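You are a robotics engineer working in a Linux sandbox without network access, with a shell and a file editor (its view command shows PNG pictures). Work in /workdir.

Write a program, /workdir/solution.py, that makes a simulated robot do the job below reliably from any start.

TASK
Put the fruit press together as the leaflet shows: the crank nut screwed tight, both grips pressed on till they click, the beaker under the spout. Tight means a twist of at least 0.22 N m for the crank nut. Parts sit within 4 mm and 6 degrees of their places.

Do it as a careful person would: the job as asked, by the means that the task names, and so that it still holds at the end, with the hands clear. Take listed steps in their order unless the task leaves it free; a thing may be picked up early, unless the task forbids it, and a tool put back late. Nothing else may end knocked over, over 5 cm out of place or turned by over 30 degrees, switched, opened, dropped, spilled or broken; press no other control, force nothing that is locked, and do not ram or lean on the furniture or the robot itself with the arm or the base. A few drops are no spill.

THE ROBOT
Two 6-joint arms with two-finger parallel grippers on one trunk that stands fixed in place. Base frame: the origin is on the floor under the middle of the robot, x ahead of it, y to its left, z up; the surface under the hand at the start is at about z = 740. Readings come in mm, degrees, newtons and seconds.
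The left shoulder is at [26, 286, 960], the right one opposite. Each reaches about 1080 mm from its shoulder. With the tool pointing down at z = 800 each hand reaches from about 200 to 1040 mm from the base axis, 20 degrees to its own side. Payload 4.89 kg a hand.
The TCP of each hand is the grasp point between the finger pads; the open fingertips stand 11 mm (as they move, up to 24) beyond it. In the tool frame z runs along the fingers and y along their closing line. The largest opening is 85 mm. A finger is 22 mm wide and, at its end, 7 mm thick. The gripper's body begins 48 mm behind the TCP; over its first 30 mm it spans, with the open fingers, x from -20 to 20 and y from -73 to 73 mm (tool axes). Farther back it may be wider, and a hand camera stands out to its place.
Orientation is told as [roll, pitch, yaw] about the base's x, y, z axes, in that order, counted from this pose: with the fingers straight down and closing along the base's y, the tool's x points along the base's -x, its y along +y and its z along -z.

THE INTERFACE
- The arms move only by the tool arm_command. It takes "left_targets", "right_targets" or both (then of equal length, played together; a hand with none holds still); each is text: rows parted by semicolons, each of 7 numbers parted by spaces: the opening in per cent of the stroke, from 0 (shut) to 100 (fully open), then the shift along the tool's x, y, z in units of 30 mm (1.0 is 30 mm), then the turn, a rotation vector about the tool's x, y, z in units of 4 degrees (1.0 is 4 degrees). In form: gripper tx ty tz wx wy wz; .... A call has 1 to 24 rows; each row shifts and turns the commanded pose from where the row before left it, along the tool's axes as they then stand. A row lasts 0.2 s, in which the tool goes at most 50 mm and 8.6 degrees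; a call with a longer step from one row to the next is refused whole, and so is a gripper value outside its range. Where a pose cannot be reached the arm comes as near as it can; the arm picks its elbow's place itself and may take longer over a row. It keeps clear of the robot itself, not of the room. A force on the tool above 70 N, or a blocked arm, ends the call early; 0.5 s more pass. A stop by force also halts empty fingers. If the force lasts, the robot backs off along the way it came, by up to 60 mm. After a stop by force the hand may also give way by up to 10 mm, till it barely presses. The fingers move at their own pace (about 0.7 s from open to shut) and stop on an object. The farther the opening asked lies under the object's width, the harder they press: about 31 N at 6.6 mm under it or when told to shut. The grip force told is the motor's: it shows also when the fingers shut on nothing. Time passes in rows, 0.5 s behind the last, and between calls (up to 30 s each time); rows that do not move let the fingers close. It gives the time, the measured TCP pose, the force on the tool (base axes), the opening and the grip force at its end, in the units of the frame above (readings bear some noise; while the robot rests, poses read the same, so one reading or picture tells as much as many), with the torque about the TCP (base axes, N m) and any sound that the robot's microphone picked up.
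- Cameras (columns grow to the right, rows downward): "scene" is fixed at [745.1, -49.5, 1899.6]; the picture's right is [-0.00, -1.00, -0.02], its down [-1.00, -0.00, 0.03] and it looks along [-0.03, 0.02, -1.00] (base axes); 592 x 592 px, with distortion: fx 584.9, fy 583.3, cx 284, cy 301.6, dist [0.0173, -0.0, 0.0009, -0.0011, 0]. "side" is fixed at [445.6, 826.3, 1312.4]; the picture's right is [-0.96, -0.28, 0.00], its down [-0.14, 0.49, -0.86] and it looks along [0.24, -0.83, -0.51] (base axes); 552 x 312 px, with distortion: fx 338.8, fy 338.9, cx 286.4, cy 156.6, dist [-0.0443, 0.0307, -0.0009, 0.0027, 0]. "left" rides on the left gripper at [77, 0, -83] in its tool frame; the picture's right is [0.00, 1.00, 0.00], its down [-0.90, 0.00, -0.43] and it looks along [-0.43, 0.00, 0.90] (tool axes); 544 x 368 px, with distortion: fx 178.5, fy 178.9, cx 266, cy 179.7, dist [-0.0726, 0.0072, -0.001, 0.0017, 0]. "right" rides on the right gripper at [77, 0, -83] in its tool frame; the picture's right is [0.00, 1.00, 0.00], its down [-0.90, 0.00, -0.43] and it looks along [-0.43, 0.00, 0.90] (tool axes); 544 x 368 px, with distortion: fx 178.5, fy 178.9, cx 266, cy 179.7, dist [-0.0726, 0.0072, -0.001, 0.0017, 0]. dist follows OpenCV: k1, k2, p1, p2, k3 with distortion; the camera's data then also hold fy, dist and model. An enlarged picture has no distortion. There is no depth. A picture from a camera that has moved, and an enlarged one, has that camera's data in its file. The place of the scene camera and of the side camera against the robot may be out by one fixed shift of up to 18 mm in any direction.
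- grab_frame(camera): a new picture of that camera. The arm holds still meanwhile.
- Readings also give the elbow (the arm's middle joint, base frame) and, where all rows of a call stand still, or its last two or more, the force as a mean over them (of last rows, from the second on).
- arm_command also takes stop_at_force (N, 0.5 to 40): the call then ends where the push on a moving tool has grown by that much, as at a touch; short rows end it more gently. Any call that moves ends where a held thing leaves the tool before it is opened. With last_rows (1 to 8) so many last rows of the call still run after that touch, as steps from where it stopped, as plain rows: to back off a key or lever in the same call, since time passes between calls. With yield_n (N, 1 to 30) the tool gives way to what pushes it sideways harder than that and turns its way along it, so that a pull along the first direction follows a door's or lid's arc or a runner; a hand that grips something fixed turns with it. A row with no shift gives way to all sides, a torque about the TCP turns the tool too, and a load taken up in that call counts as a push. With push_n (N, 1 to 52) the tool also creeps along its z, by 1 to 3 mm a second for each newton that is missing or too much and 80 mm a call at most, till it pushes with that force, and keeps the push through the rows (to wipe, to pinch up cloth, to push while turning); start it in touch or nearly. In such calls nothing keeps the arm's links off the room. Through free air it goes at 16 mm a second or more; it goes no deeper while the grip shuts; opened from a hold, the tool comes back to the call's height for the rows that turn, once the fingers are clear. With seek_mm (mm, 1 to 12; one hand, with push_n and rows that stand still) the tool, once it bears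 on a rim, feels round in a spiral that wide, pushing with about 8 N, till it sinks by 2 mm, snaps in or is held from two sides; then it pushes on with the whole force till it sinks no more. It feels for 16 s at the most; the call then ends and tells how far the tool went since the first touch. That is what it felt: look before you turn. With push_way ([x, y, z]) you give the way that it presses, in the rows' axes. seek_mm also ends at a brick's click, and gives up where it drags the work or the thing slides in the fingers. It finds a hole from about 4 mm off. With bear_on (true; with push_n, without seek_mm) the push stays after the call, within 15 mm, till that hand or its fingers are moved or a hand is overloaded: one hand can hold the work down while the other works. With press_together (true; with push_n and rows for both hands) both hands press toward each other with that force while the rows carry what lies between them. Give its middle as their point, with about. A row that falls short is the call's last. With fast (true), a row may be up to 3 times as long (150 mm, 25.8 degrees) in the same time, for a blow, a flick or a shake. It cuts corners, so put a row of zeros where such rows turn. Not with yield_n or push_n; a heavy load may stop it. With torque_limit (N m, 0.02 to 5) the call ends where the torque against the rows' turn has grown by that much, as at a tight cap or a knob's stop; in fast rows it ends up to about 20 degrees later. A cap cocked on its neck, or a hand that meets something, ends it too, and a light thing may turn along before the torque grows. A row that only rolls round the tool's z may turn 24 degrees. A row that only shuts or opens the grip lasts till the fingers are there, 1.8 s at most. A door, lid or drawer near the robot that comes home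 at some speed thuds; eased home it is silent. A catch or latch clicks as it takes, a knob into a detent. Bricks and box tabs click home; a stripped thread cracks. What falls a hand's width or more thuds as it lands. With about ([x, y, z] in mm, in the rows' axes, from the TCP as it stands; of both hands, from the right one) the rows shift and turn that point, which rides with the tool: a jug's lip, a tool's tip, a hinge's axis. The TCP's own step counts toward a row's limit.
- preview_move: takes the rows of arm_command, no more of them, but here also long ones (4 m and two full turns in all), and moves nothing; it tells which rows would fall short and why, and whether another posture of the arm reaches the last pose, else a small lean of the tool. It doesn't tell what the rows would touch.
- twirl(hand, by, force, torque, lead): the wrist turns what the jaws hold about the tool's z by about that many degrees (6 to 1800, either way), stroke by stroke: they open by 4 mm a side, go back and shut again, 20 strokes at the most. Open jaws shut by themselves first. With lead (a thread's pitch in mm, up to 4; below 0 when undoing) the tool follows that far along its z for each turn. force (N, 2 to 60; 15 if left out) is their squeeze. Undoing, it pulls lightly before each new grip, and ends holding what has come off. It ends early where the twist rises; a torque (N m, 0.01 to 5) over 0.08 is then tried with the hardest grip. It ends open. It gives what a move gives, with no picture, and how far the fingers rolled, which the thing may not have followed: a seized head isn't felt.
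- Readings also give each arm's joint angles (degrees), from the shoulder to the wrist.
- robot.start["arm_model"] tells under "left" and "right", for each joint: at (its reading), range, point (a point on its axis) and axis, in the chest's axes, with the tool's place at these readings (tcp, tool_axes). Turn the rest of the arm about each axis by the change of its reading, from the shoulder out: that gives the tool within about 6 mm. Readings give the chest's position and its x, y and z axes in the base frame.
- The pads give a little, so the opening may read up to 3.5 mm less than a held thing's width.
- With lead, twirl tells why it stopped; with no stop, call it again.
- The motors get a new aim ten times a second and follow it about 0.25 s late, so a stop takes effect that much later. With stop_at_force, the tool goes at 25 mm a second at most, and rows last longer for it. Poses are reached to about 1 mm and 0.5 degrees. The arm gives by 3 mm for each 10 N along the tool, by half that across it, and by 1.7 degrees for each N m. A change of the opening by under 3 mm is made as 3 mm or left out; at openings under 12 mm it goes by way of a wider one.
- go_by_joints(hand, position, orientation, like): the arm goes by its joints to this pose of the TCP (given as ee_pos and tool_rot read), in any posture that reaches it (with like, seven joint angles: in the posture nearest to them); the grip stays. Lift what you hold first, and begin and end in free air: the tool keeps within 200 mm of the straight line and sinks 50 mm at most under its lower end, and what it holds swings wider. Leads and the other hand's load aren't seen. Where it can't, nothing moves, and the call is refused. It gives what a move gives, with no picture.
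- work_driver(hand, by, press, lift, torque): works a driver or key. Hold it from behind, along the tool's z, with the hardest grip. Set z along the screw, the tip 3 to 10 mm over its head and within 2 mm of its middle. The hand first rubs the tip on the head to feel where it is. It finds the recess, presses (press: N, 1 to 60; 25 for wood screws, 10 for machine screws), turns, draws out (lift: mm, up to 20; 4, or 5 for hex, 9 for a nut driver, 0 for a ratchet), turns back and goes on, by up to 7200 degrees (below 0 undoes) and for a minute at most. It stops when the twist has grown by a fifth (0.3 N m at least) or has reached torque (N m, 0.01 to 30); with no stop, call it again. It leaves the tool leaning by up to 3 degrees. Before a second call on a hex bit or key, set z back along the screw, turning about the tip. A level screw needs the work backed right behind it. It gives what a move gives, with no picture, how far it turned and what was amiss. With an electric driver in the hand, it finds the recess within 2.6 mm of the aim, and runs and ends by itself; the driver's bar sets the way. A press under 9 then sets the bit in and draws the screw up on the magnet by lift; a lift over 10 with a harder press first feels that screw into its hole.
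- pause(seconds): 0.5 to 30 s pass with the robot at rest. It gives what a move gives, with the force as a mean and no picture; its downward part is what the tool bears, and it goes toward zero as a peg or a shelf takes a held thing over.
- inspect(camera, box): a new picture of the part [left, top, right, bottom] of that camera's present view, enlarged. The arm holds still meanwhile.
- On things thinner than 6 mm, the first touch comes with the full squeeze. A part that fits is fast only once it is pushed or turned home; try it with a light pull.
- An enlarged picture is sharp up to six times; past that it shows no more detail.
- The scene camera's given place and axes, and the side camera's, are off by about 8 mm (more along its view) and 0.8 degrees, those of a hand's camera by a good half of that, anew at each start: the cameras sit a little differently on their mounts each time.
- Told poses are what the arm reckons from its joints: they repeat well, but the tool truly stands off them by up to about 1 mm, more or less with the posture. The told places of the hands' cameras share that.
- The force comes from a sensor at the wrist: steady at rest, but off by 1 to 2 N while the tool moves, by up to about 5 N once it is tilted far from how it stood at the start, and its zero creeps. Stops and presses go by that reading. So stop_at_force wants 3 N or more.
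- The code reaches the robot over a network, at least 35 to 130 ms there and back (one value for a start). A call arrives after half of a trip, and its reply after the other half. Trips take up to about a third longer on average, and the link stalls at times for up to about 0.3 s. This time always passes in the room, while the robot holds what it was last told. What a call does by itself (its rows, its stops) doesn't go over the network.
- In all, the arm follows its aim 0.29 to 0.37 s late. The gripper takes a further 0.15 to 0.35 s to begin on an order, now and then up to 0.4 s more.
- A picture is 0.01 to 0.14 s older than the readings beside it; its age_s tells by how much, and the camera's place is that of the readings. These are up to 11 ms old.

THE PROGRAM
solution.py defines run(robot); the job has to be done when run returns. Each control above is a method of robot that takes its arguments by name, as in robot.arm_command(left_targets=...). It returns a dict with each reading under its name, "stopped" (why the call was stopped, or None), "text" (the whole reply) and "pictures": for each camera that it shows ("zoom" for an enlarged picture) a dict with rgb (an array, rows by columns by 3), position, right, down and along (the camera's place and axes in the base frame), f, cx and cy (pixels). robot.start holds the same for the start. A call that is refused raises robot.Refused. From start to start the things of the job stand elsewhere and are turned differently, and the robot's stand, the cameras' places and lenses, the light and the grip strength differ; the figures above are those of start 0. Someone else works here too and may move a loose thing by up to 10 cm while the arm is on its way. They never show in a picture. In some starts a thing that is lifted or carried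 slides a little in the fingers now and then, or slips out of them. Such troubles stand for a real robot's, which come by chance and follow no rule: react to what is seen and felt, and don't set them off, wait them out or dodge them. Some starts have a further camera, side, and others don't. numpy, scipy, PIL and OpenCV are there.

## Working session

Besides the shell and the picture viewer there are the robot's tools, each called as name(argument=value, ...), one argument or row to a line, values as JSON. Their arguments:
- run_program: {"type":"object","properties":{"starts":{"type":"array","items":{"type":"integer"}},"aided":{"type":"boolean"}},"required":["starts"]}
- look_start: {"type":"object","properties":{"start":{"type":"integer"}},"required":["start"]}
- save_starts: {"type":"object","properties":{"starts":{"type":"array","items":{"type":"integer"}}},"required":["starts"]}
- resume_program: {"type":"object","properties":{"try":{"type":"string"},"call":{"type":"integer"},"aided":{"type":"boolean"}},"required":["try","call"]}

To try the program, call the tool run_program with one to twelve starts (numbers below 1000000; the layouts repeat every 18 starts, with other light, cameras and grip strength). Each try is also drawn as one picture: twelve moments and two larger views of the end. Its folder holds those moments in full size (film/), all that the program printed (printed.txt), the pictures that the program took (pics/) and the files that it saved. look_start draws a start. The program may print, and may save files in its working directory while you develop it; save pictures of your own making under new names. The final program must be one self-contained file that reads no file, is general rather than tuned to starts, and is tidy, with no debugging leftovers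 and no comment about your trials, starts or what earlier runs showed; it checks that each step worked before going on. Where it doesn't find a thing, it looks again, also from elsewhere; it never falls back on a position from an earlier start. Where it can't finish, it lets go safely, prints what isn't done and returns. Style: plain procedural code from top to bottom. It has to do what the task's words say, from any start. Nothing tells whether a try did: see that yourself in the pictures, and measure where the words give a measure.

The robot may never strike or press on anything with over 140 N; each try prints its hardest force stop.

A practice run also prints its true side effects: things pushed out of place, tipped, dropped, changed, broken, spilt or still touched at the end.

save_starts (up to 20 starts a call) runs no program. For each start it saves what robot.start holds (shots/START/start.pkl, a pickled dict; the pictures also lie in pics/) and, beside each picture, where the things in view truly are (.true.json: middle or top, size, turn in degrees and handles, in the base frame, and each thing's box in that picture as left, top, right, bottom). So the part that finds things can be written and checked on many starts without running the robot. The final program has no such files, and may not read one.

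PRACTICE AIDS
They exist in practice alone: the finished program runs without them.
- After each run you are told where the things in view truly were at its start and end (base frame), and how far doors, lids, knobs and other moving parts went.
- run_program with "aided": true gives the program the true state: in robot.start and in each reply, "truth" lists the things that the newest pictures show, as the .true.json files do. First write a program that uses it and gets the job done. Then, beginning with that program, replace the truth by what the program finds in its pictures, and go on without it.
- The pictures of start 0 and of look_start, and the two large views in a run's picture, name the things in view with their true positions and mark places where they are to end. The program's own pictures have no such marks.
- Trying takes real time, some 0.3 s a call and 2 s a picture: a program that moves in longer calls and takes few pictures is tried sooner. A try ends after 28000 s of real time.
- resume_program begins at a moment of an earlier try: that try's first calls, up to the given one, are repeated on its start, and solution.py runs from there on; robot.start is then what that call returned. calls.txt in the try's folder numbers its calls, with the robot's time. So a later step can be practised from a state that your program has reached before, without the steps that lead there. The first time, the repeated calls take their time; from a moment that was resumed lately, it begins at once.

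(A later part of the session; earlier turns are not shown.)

View /workdir/tmp/a.png

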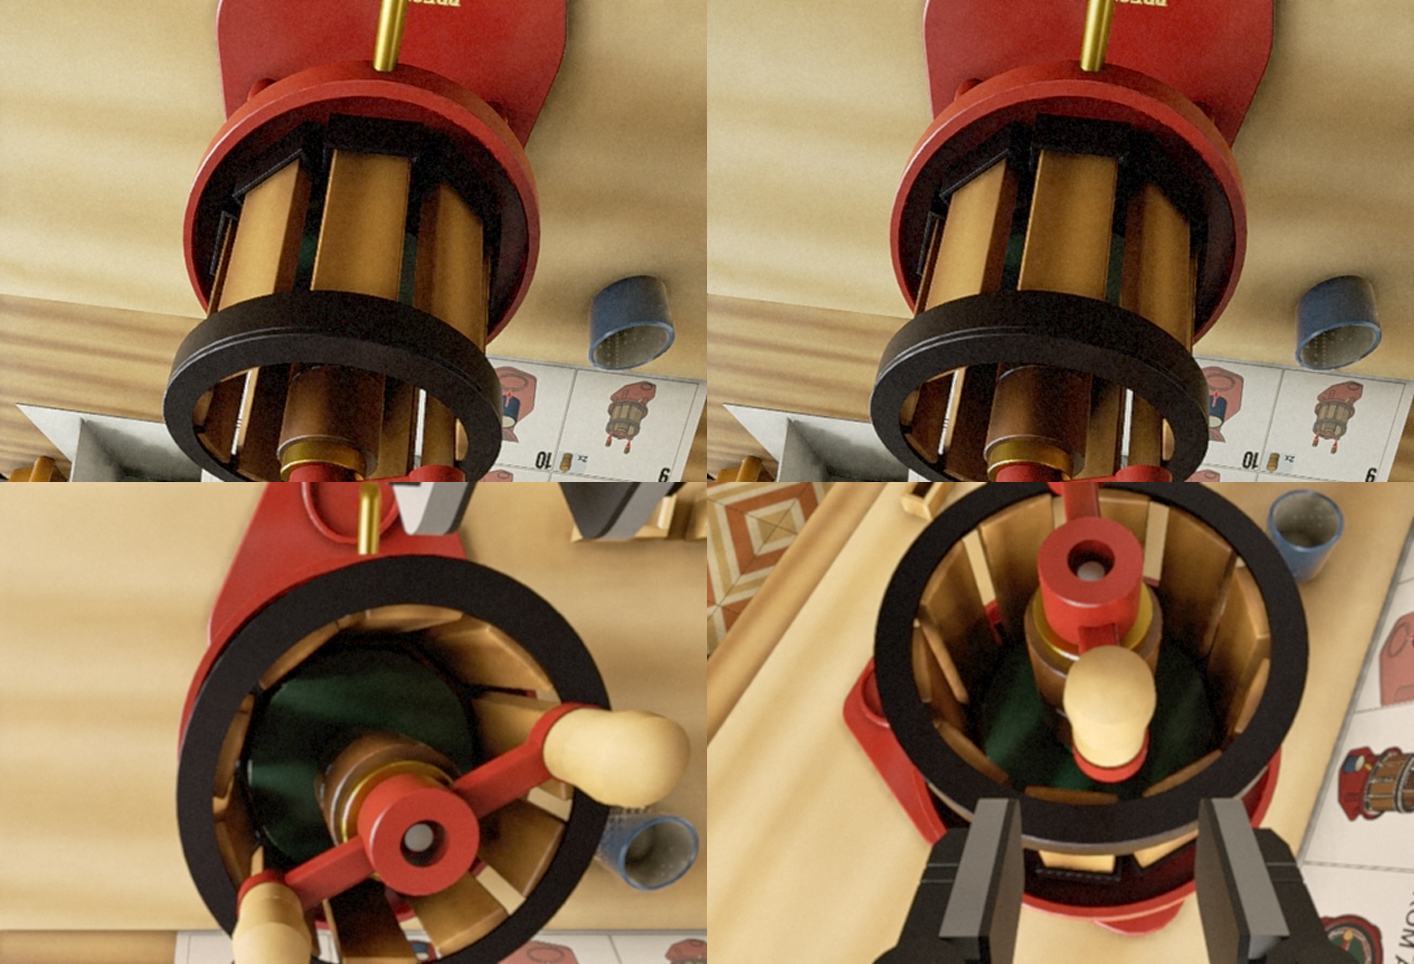

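run_program(
  starts=[18],
)

```text
start 18: the program ran to its end; ended at 14 s after 5 calls; force stops 0; side effects: none; picture: runs/015_start18/film.png
truly, at the start (base frame, mm): drain disc middle [845.0, -220.0, 762.0], turned -90.0 degrees; pressing plate middle [845.0, -370.0, 765.0], turned -90.0 degrees; packing block middle [695.0, -167.0, 770.0], turned -46.0 degrees; packing block middle [725.0, -300.0, 770.0], turned -90.0 degrees; thrust washer middle [635.0, -356.0, 757.0], turned -130.0 degrees; oak stave middle [633.0, 356.0, 807.0], turned -125.0 degrees; oak stave middle [664.0, 37.0, 763.0], turned 162.0 degrees; oak stave middle [648.0, 247.0, 757.0], turned -8.0 degrees; oak stave middle [735.0, 133.0, 757.0], turned 169.0 degrees; oak stave middle [793.0, 99.0, 767.0], turned 173.0 degrees; oak stave middle [710.0, 376.0, 757.0], turned 4.0 degrees; oak stave middle [682.0, 308.0, 807.0], turned -90.0 degrees; oak stave middle [632.0, 308.0, 807.0], turned -111.0 degrees; oak stave middle [891.0, 125.0, 757.0], turned -178.0 degrees; oak stave middle [870.0, 106.0, 766.0], turned -174.0 degrees; iron hoop middle [796.0, 266.0, 761.0], turned -83.0 degrees
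truly, at the end (base frame, mm): drain disc middle [845.0, -220.0, 762.0], turned -90.0 degrees; pressing plate middle [845.0, -370.0, 765.0], turned -90.0 degrees; packing block middle [695.0, -167.0, 770.0], turned -46.0 degrees; packing block middle [725.0, -300.0, 770.0], turned -90.0 degrees; thrust washer middle [635.0, -356.0, 757.0], turned -130.0 degrees; oak stave middle [633.0, 356.0, 807.0], turned -125.0 degrees; oak stave middle [664.0, 37.0, 763.0], turned 162.0 degrees; oak stave middle [648.0, 247.0, 757.0], turned -8.0 degrees; oak stave middle [735.0, 133.0, 757.0], turned 169.0 degrees; oak stave middle [793.0, 99.0, 767.0], turned 173.0 degrees; oak stave middle [710.0, 376.0, 757.0], turned 4.0 degrees; oak stave middle [682.0, 308.0, 807.0], turned -90.0 degrees; oak stave middle [632.0, 308.0, 807.0], turned -111.0 degrees; oak stave middle [891.0, 125.0, 757.0], turned -178.0 degrees; oak stave middle [870.0, 106.0, 766.0], turned -174.0 degrees; iron hoop middle [796.0, 266.0, 761.0], turned -83.0 degrees
```

```bash
cd /workdir && ls && wc -l src/*.py && free -m
```

```text
dev
pics
runs
shots
solution.py
src
start0
tmp
   110 src/10_math.py
   106 src/20_arm.py
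   172 src/30_motion.py
    92 src/40_camera.py
    79 src/45_calibrate.py
    69 src/50_edges.py
   161 src/55_fit.py
    67 src/60_shapes.py
   254 src/65_search.py
   269 src/70_grasps.py
   181 src/75_track.py
   238 src/80_hands.py
   243 src/85_job.py
  2041 total
               total        used        free      shared  buff/cache   available
Mem:            3984         360        3450          13         403        3624
Swap:              0           0           0
```

```bash
cd /workdir && cat src/10_math.py src/20_arm.py src/30_motion.py
```

```text
import itertools
from types import SimpleNamespace as Record

import cv2
import numpy as np
from scipy import ndimage, sparse
from scipy.spatial import cKDTree
from scipy.spatial.transform import Rotation

# Lengths are in mm, angles in degrees, poses are 4 x 4 matrices in the base frame.
HANDS = ("left", "right")
OTHER = {"left": "right", "right": "left"}
X, Y, Z = np.eye(3)
POINTING_DOWN = np.diag([-1.0, 1.0, -1.0, 1.0])

state = Record()


# ---------------------------------------------------------------- geometry

def unit(v):
    return v / np.maximum(np.linalg.norm(v, axis=-1, keepdims=True), 1e-9)


def shift(*v):
    T = np.eye(4)
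    T[:3, 3] = v if len(v) == 3 else v[0]
    return T


def turn(axis, angle=1.0):
    T = np.eye(4)
    T[:3, :3] = Rotation.from_rotvec(np.asarray(axis, float) * angle, degrees=True).as_matrix()
    return T


def frame(origin, z, x=X):
    """The pose at origin with its z axis along z and its x axis as near to x as can be."""
    z = unit(np.asarray(z, float))
    y = unit(np.cross(z, x + np.array([1e-6, 2e-6, 3e-6])))
    T = np.zeros(z.shape[:-1] + (4, 4))
    T[..., :3, :], T[..., 3, 3] = np.stack(np.broadcast_arrays(np.cross(y, z), y, z, origin), -1), 1
    return T


def inv(T):
    return np.linalg.inv(T)


def apply(T, points):
    """Points as placed by a pose, or by each of several poses."""
    return points @ T[..., :3, :3].swapaxes(-1, -2) + (T[:3, 3] if T.ndim == 2 else T[:, None, :3, 3])


def twist(v):
    """A small motion as a pose: three shifts and a rotation vector."""
    return shift(v[:3]) @ turn(v[3:])


def untwist(T):
    return np.r_[T[:3, 3], Rotation.from_matrix(T[:3, :3]).as_rotvec(degrees=True)]


def apart(A, B):
    """Distance and angle between two poses."""
    v = untwist(inv(A) @ B)
    return np.linalg.norm(v[:3]), np.linalg.norm(v[3:])


def slope(axis):
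    """Angle between an axis and straight up."""
    return np.degrees(np.arccos(np.clip(axis[2], -1, 1)))


def heading(v):
    return np.degrees(np.arctan2(v[1], v[0]))


def box(T, half):
    return Record(pose=T, back=inv(T), half=np.asarray(half, float), bore=None, reach=np.linalg.norm(half))


def tube(T, radius, low, high, bore=0.0):
    T = T @ shift(0, 0, (low + high) / 2)
    half = np.array([radius, radius, (high - low) / 2])
    return Record(pose=T, back=inv(T), half=half, bore=bore, reach=np.hypot(radius, half[2]))


def moved(solids, T):
    return [Record(**{**vars(s), "pose": T @ s.pose, "back": s.back @ inv(T)}) for s in solids]


def distance(solids, points):
    """Signed distance from each point to the nearest of the solids."""
    best = np.full(points.shape[:-1], 1e3)
    for s in solids:
        p = apply(s.back, points)
        if s.bore is None:
            d = np.abs(p) - s.half
        else:
            r = np.hypot(p[..., 0], p[..., 1])
            side = np.maximum(r - s.half[0], s.bore - r) if s.bore else r - s.half[0]
            d = np.stack([side, np.abs(p[..., 2]) - s.half[2]], -1)
        best = np.minimum(best, np.sqrt((np.maximum(d, 0) ** 2).sum(-1)) + np.minimum(d.max(-1), 0))
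    return best


def near(solids, point, radius):
    return [s for s in solids if np.linalg.norm(s.pose[:3, 3] - point) < radius + s.reach]


# ---------------------------------------------------------------- the robot's body

MIRROR = {"right": np.diag([1.0, 1, 1, 1]), "left": np.diag([1.0, -1, 1, 1])}
ARM_FOOT = np.array([60.0, -420.0, 960.0])
JOINT_LOW = np.array([-110, -60, 14, -40, 14, -168.0])
JOINT_HIGH = np.array([110, 100, 157, 225, 166, 168.0])
JOINT_COST = np.array([1.5, 1.5, 1.0, 0.8, 0.8, 0.5])
PARKED = np.array([-48.0, -5.0, 100.0, 95.0, 90.0, -48.0])
TRUNK = [box(shift(0, 0, 777), [161, 572, 22]), tube(shift(-60, 0, 0), 45, 800, 1700)]
TABLE_TOP = 740.0


def arm_points(hand, q):
    """Tool pose and the corners of the arm's links at the joint angles q."""
    s, c = np.sin(np.radians(q)), np.cos(np.radians(q))
    ahead, across = np.array([c[0], s[0], 0]), np.array([-s[0], c[0], 0])
    fore, pitch = np.radians(q[1] + q[2]), np.radians(q[1] + q[2] - q[3])
    shoulder = ARM_FOOT + 138 * across
    elbow = shoulder + 425 * (s[1] * ahead + c[1] * Z)
    inner_elbow = elbow - 131 * across
    wrist = inner_elbow + 392 * (np.sin(fore) * ahead + np.cos(fore) * Z)
    out, down = np.cos(pitch) * ahead - np.sin(pitch) * Z, -np.sin(pitch) * ahead - np.cos(pitch) * Z
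    knuckle = wrist + 127 * across
    centre = knuckle + 100 * out
    z = s[4] * down + c[4] * across
    T = frame(centre + 242 * z, z, -c[5] * out - s[5] * np.cross(z, out))
    corners = np.array([shoulder, elbow, inner_elbow, wrist, knuckle, centre])
    return MIRROR[hand] @ T @ MIRROR[hand], apply(MIRROR[hand], corners)


def joints_for(hand, T):
    """Joint angles of the elbow-up posture at a tool pose, or None if it is out of easy reach."""
    T = MIRROR[hand] @ T @ MIRROR[hand]
    x, z = T[:3, 0], T[:3, 2]
    centre = T[:3, 3] - 242 * z - ARM_FOOT
    span = np.hypot(centre[0], centre[1])
    if span < 200:
        return None
    pan = np.arctan2(centre[1], centre[0]) - np.arcsin(134 / span)
    ahead, across = np.array([np.cos(pan), np.sin(pan), 0]), np.array([-np.sin(pan), np.cos(pan), 0])
    pitch = np.arctan2(-z @ ahead, -z[2])
    out = np.cos(pitch) * ahead - np.sin(pitch) * Z
    r, h = centre @ ahead - 100 * np.cos(pitch), centre[2] + 100 * np.sin(pitch)
    bend = np.arccos(np.clip((r * r + h * h - 425**2 - 392**2) / (2 * 425 * 392), -1, 1))
    lift = np.arctan2(r, h) - np.arctan2(392 * np.sin(bend), 425 + 392 * np.cos(bend))
    roll = np.arctan2(-x @ np.cross(z, out), -x @ out)
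    q = np.degrees([pan, lift, bend, lift + bend - pitch, np.arccos(np.clip(z @ across, -1, 1)), roll])
    return q if np.all(q > JOINT_LOW) and np.all(q < JOINT_HIGH) else None


def finger_tip(opening):
    """How far the fingertips stand beyond the TCP."""
    return 24.2 - 13.2 * (max(opening - 6, 0) / 79) ** 2.2


def balls_along(a, b, radius, count):
    return np.c_[np.linspace(a, b, count), np.full(count, float(radius))]


def finger_balls(opening):
    """Both finger ends as small balls (x, y, z, radius) in the tool frame."""
    tip, gap = finger_tip(opening), opening / 2
    rows = [balls_along([-8, gap + 3.6, tip - back], [8, gap + 3.6, tip - back], 3.6, 5) for back in (3.2, 8)]
    rows += [balls_along([-10.5, gap + out, tip - 0.5], [10.5, gap + out, tip - 0.5], 0.5, 4) for out in (0.5, 6.5)]
    rows += [balls_along([-5, gap + 6.3, tip - back], [5, gap + 6.3, tip - back], 6.3, 3) for back in range(12, 37, 6)]
    one = np.vstack(rows)
    return np.vstack([one, one * [1, -1, 1, 1]])


def hand_balls(opening):
    """The gripper behind its finger ends, with the camera and the box across from it, as balls in the tool frame."""
    tip, gap = finger_tip(opening), opening / 2
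    rows = [balls_along([x, gap + 9, tip - 43], [1.3 * x, 14, -66], 8, 5) for x in (-9, 9)]
    rows += [balls_along([x, gap + 23, tip - 50], [x, 60, -62 - 0.3 * opening], 10, 5) for x in (-5, 5)]
    rows += [balls_along([0, 10, -68], [0, 50, -80], 20, 3), balls_along([-40, 9, -96], [-40, 9, -112], 18, 2)]
    one = np.vstack(rows)
    camera = np.vstack([balls_along([46, 0, -119], [63, 0, -112], 13, 2), [86, 0, -101, 26]])
    return np.vstack([one, one * [1, -1, 1, 1], balls_along([0, 0, -108], [0, 0, -282], 43, 7), camera])


def placed_balls(T, balls):
    return np.c_[apply(T, balls[:, :3]), balls[:, 3]]


def link_balls(hand, q):
    """Upper arm (8 balls), forearm (10) and wrist (8) as balls in the base frame."""
    shoulder, elbow, inner_elbow, wrist, knuckle, centre = arm_points(hand, q)[1]
    return np.vstack([balls_along(shoulder, elbow, 62, 8), balls_along(inner_elbow, wrist, 50, 10),
                      balls_along(1.2 * wrist - 0.2 * knuckle, knuckle, 50, 4), balls_along(1.3 * knuckle - 0.3 * centre, centre, 50, 4)])


def body_balls(hand, q, opening):
    T = arm_points(hand, q)[0]
    return np.vstack([link_balls(hand, q), placed_balls(T, np.vstack([hand_balls(opening), finger_balls(opening)]))])


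def gap_between(a, b):
    return (np.linalg.norm(a[:, None, :3] - b[None, :, :3], axis=2) - a[:, None, 3] - b[None, :, 3]).min()


def gap_to(solids, balls):
    """Smallest gap between the balls and the solids."""
    middle = balls[:, :3].mean(0)
    solids = near(solids, middle, np.linalg.norm(balls[:, :3] - middle, axis=1).max() + 80)
    return (distance(solids, balls[:, :3]) - balls[:, 3]).min()

# ---------------------------------------------------------------- moving

class Setback(Exception):
    """A step did not work out and may be tried afresh."""


def ask(name, **arguments):
    state.calls = getattr(state, "calls", 0) + 1  #D
    try:
        reply = getattr(state.robot, name)(**arguments)
    except state.robot.Refused as refusal:
        raise Setback(f"a call was refused ({refusal})")
    extra = [l for l in reply.get("text", "").split("\n") if l and not l.startswith(("left", "right", "chest", "time")) and "as much as was asked" not in l]  #D
    if extra and name != "inspect": log("    reply", name, extra, [k for k in reply if not k.startswith(("left", "right", "chest", "time"))])  #D
    if "left_ee_pos" in reply:
        state.reading = reply
    state.heard += str(reply.get("heard", ""))
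    return reply


def measured(hand):
    T = shift(state.reading[hand + "_ee_pos"])
    T[:3, :3] = Rotation.from_euler("xyz", state.reading[hand + "_tool_rot"], degrees=True).as_matrix()
    return T @ POINTING_DOWN


def joints(hand):
    return np.delete(state.reading[hand + "_joint angles"], 2)


def width(hand):
    return state.reading[hand + "_opening"]


def play(hand, poses, **options):
    """Send the tool through the poses, one row each. Returns why it stopped early, or None."""
    for first in range(0, len(poses), 24):
        rows = []
        for T in poses[first:first + 24]:
            step = untwist(inv(state.aim[hand]) @ T)
            rows.append(" ".join(f"{v:.4f}" for v in [state.opening[hand] / 0.85, *step[:3] / 30, *step[3:] / 4]))
            state.aim[hand] = T
        stopped = ask("arm_command", **{hand + "_targets": "; ".join(rows)}, **options)["stopped"]
        miss = untwist(inv(state.aim[hand]) @ measured(hand))
        off = np.linalg.norm(miss[:3]) > 2.5 or np.linalg.norm(miss[3:]) > 1.2
        state.aim[hand] = state.aim[hand] @ twist(miss * (1.0 if stopped or off or "push_n" in options else 0.25))
        if stopped and "left the tool" in stopped:
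            raise Setback("a part slipped out of the fingers")
        if stopped:
            return stopped
    return None


def line(A, B, step=30.0, angle=7.0):
    """Poses along the straight way from A to B."""
    v = untwist(inv(A) @ B)
    count = int(max(1, np.ceil(np.linalg.norm(v[:3]) / step), np.ceil(np.linalg.norm(v[3:]) / angle)))
    return [A @ twist(v * (i + 1) / count) for i in range(count)]


def glide(hand, T, step=30.0, **options):
    return play(hand, line(state.aim[hand], T, step), **options)


def set_jaws(hand, opening):
    state.opening[hand] = float(np.clip(opening, 0, 85))
    play(hand, [state.aim[hand]])


def obstacles(*skip):
    return state.furniture + solids_of(part for part in state.loose + state.fitted if not any(part is other for other in skip))


def arm_and_load(hand, q, opening):
    balls, held = body_balls(hand, q, opening), state.held[hand]
    if held is None:
        return balls
    return np.vstack([balls, placed_balls(arm_points(hand, q)[0] @ held.pose, SHAPES[held.kind].balls)])


def fellow(hand):
    """The other arm as balls: where it is if it has to stay there, else where it parks."""
    other = OTHER[hand]
    return arm_and_load(other, joints(other) if state.held[other] else PARKED, state.opening[other])


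def own_gap(balls):
    """Smallest gap between the balls of an arm and the trunk, or between its hand and its upper arm."""
    return min(gap_to(TRUNK, balls[4:26]) - 15, gap_to(TRUNK, balls[26:]) + 2, gap_between(balls[26:], balls[:15]) + 8)


def room(hand, q, solids, other):
    """Smallest gap round the arm and its load at the joint angles q."""
    balls = arm_and_load(hand, q, state.opening[hand])
    return min(gap_to(solids, balls[8:]), own_gap(balls), (balls[:, 2] - balls[:, 3]).min() - TABLE_TOP, gap_between(balls, other) - 5)


def swing(hand, qa, qb):
    """Joint angles on the direct way from qa to qb, close enough together for one row each."""
    for count in itertools.count(1):
        way = np.linspace(qa, qb, count + 1)
        poses = [arm_points(hand, q)[0] for q in way]
        steps = np.array([apart(A, B) for A, B in zip(poses, poses[1:])])
        if np.all(steps.max(0) <= (44, 8)):
            return list(way[1:])


def route(hand, goal, tight=False):
    """Joint angles of a clear way to the goal, or None. Unless it is tight, it keeps above anything that may stand on the bench."""
    solids, margin = obstacles() + ([] if tight else [box(shift(700, 0, TABLE_TOP), [520, 900, 112])]), 5.0 if tight else 18.0
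    start, other = joints(hand), arm_and_load(OTHER[hand], joints(OTHER[hand]), width(OTHER[hand]))
    ends = [(q, arm_points(hand, q)[0], room(hand, q, solids, other)) for q in (start, goal)]

    def leg(qa, qb):
        way = swing(hand, qa, qb)
        for q in np.linspace(qa, qb, 2 * len(way) + 1)[1:]:
            T = arm_points(hand, q)[0]
            allowed = min(gap - 1 + 0.15 * np.linalg.norm(T[:3, 3] - end[:3, 3]) for _, end, gap in ends)
            if room(hand, q, solids, other) < min(margin, allowed):
                return None
        return way

    def raised(q, height):
        T = arm_points(hand, q)[0]
        lifted = joints_for(hand, shift(0, 0, max(0.0, height - T[2, 3])) @ T)
        return q if lifted is None else lifted

    home = np.r_[(start[0] + goal[0]) / 2, PARKED[1:5], (start[5] + goal[5]) / 2]
    options = [[]] + [[raised(start, h), raised(goal, h)] for h in (900, 1000, 1100)]
    detours = np.clip(home + state.random.uniform(-1, 1, (25 * tight, 6)) * [50, 25, 30, 45, 45, 60], JOINT_LOW, JOINT_HIGH)
    options += [[raised(start, 1080), via, raised(goal, 1080)] for via in (home, PARKED)] + [[via] for via in detours]
    for stops in options:
        way, stops = [], [start] + stops + [goal]
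        for qa, qb in zip(stops, stops[1:]):
            part = leg(qa, qb) if np.abs(qa - qb).max() > 1e-6 else []
            if part is None:
                break
            way += part
        else:
            return way
    return None


def travel(hand, T, make_way=True):
    """Bring the tool to a pose through free air; the other arm, if empty, makes way if it has to."""
    goal, other = joints_for(hand, T), OTHER[hand]
    if goal is None:
        raise Setback("a pose is out of reach")
    blocked = gap_between(arm_and_load(hand, goal, 85), body_balls(other, joints(other), width(other))) < 25
    movable = make_way and not state.held[other] and np.abs(joints(other) - PARKED).max() > 3
    way = None if blocked and movable else route(hand, goal)
    if way is None and movable:
        park(other)
        way = route(hand, goal)
    way = route(hand, goal, tight=True) if way is None else way
    if way is None:
        raise Setback("there is no clear way")
    stopped = play(hand, [arm_points(hand, q)[0] for q in way[:-1]] + [T])
    if not stopped and apart(state.aim[hand], T)[0] > 1.5:
        stopped = glide(hand, T)
    if stopped or apart(measured(hand), T)[0] > 4:
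        raise Setback(f"the {hand} arm did not arrive ({stopped})")


def park(hand):
    travel(hand, arm_points(hand, PARKED)[0], make_way=False)


def effort(hand, q):
    return np.abs((q - joints(hand)) * JOINT_COST).max()
```

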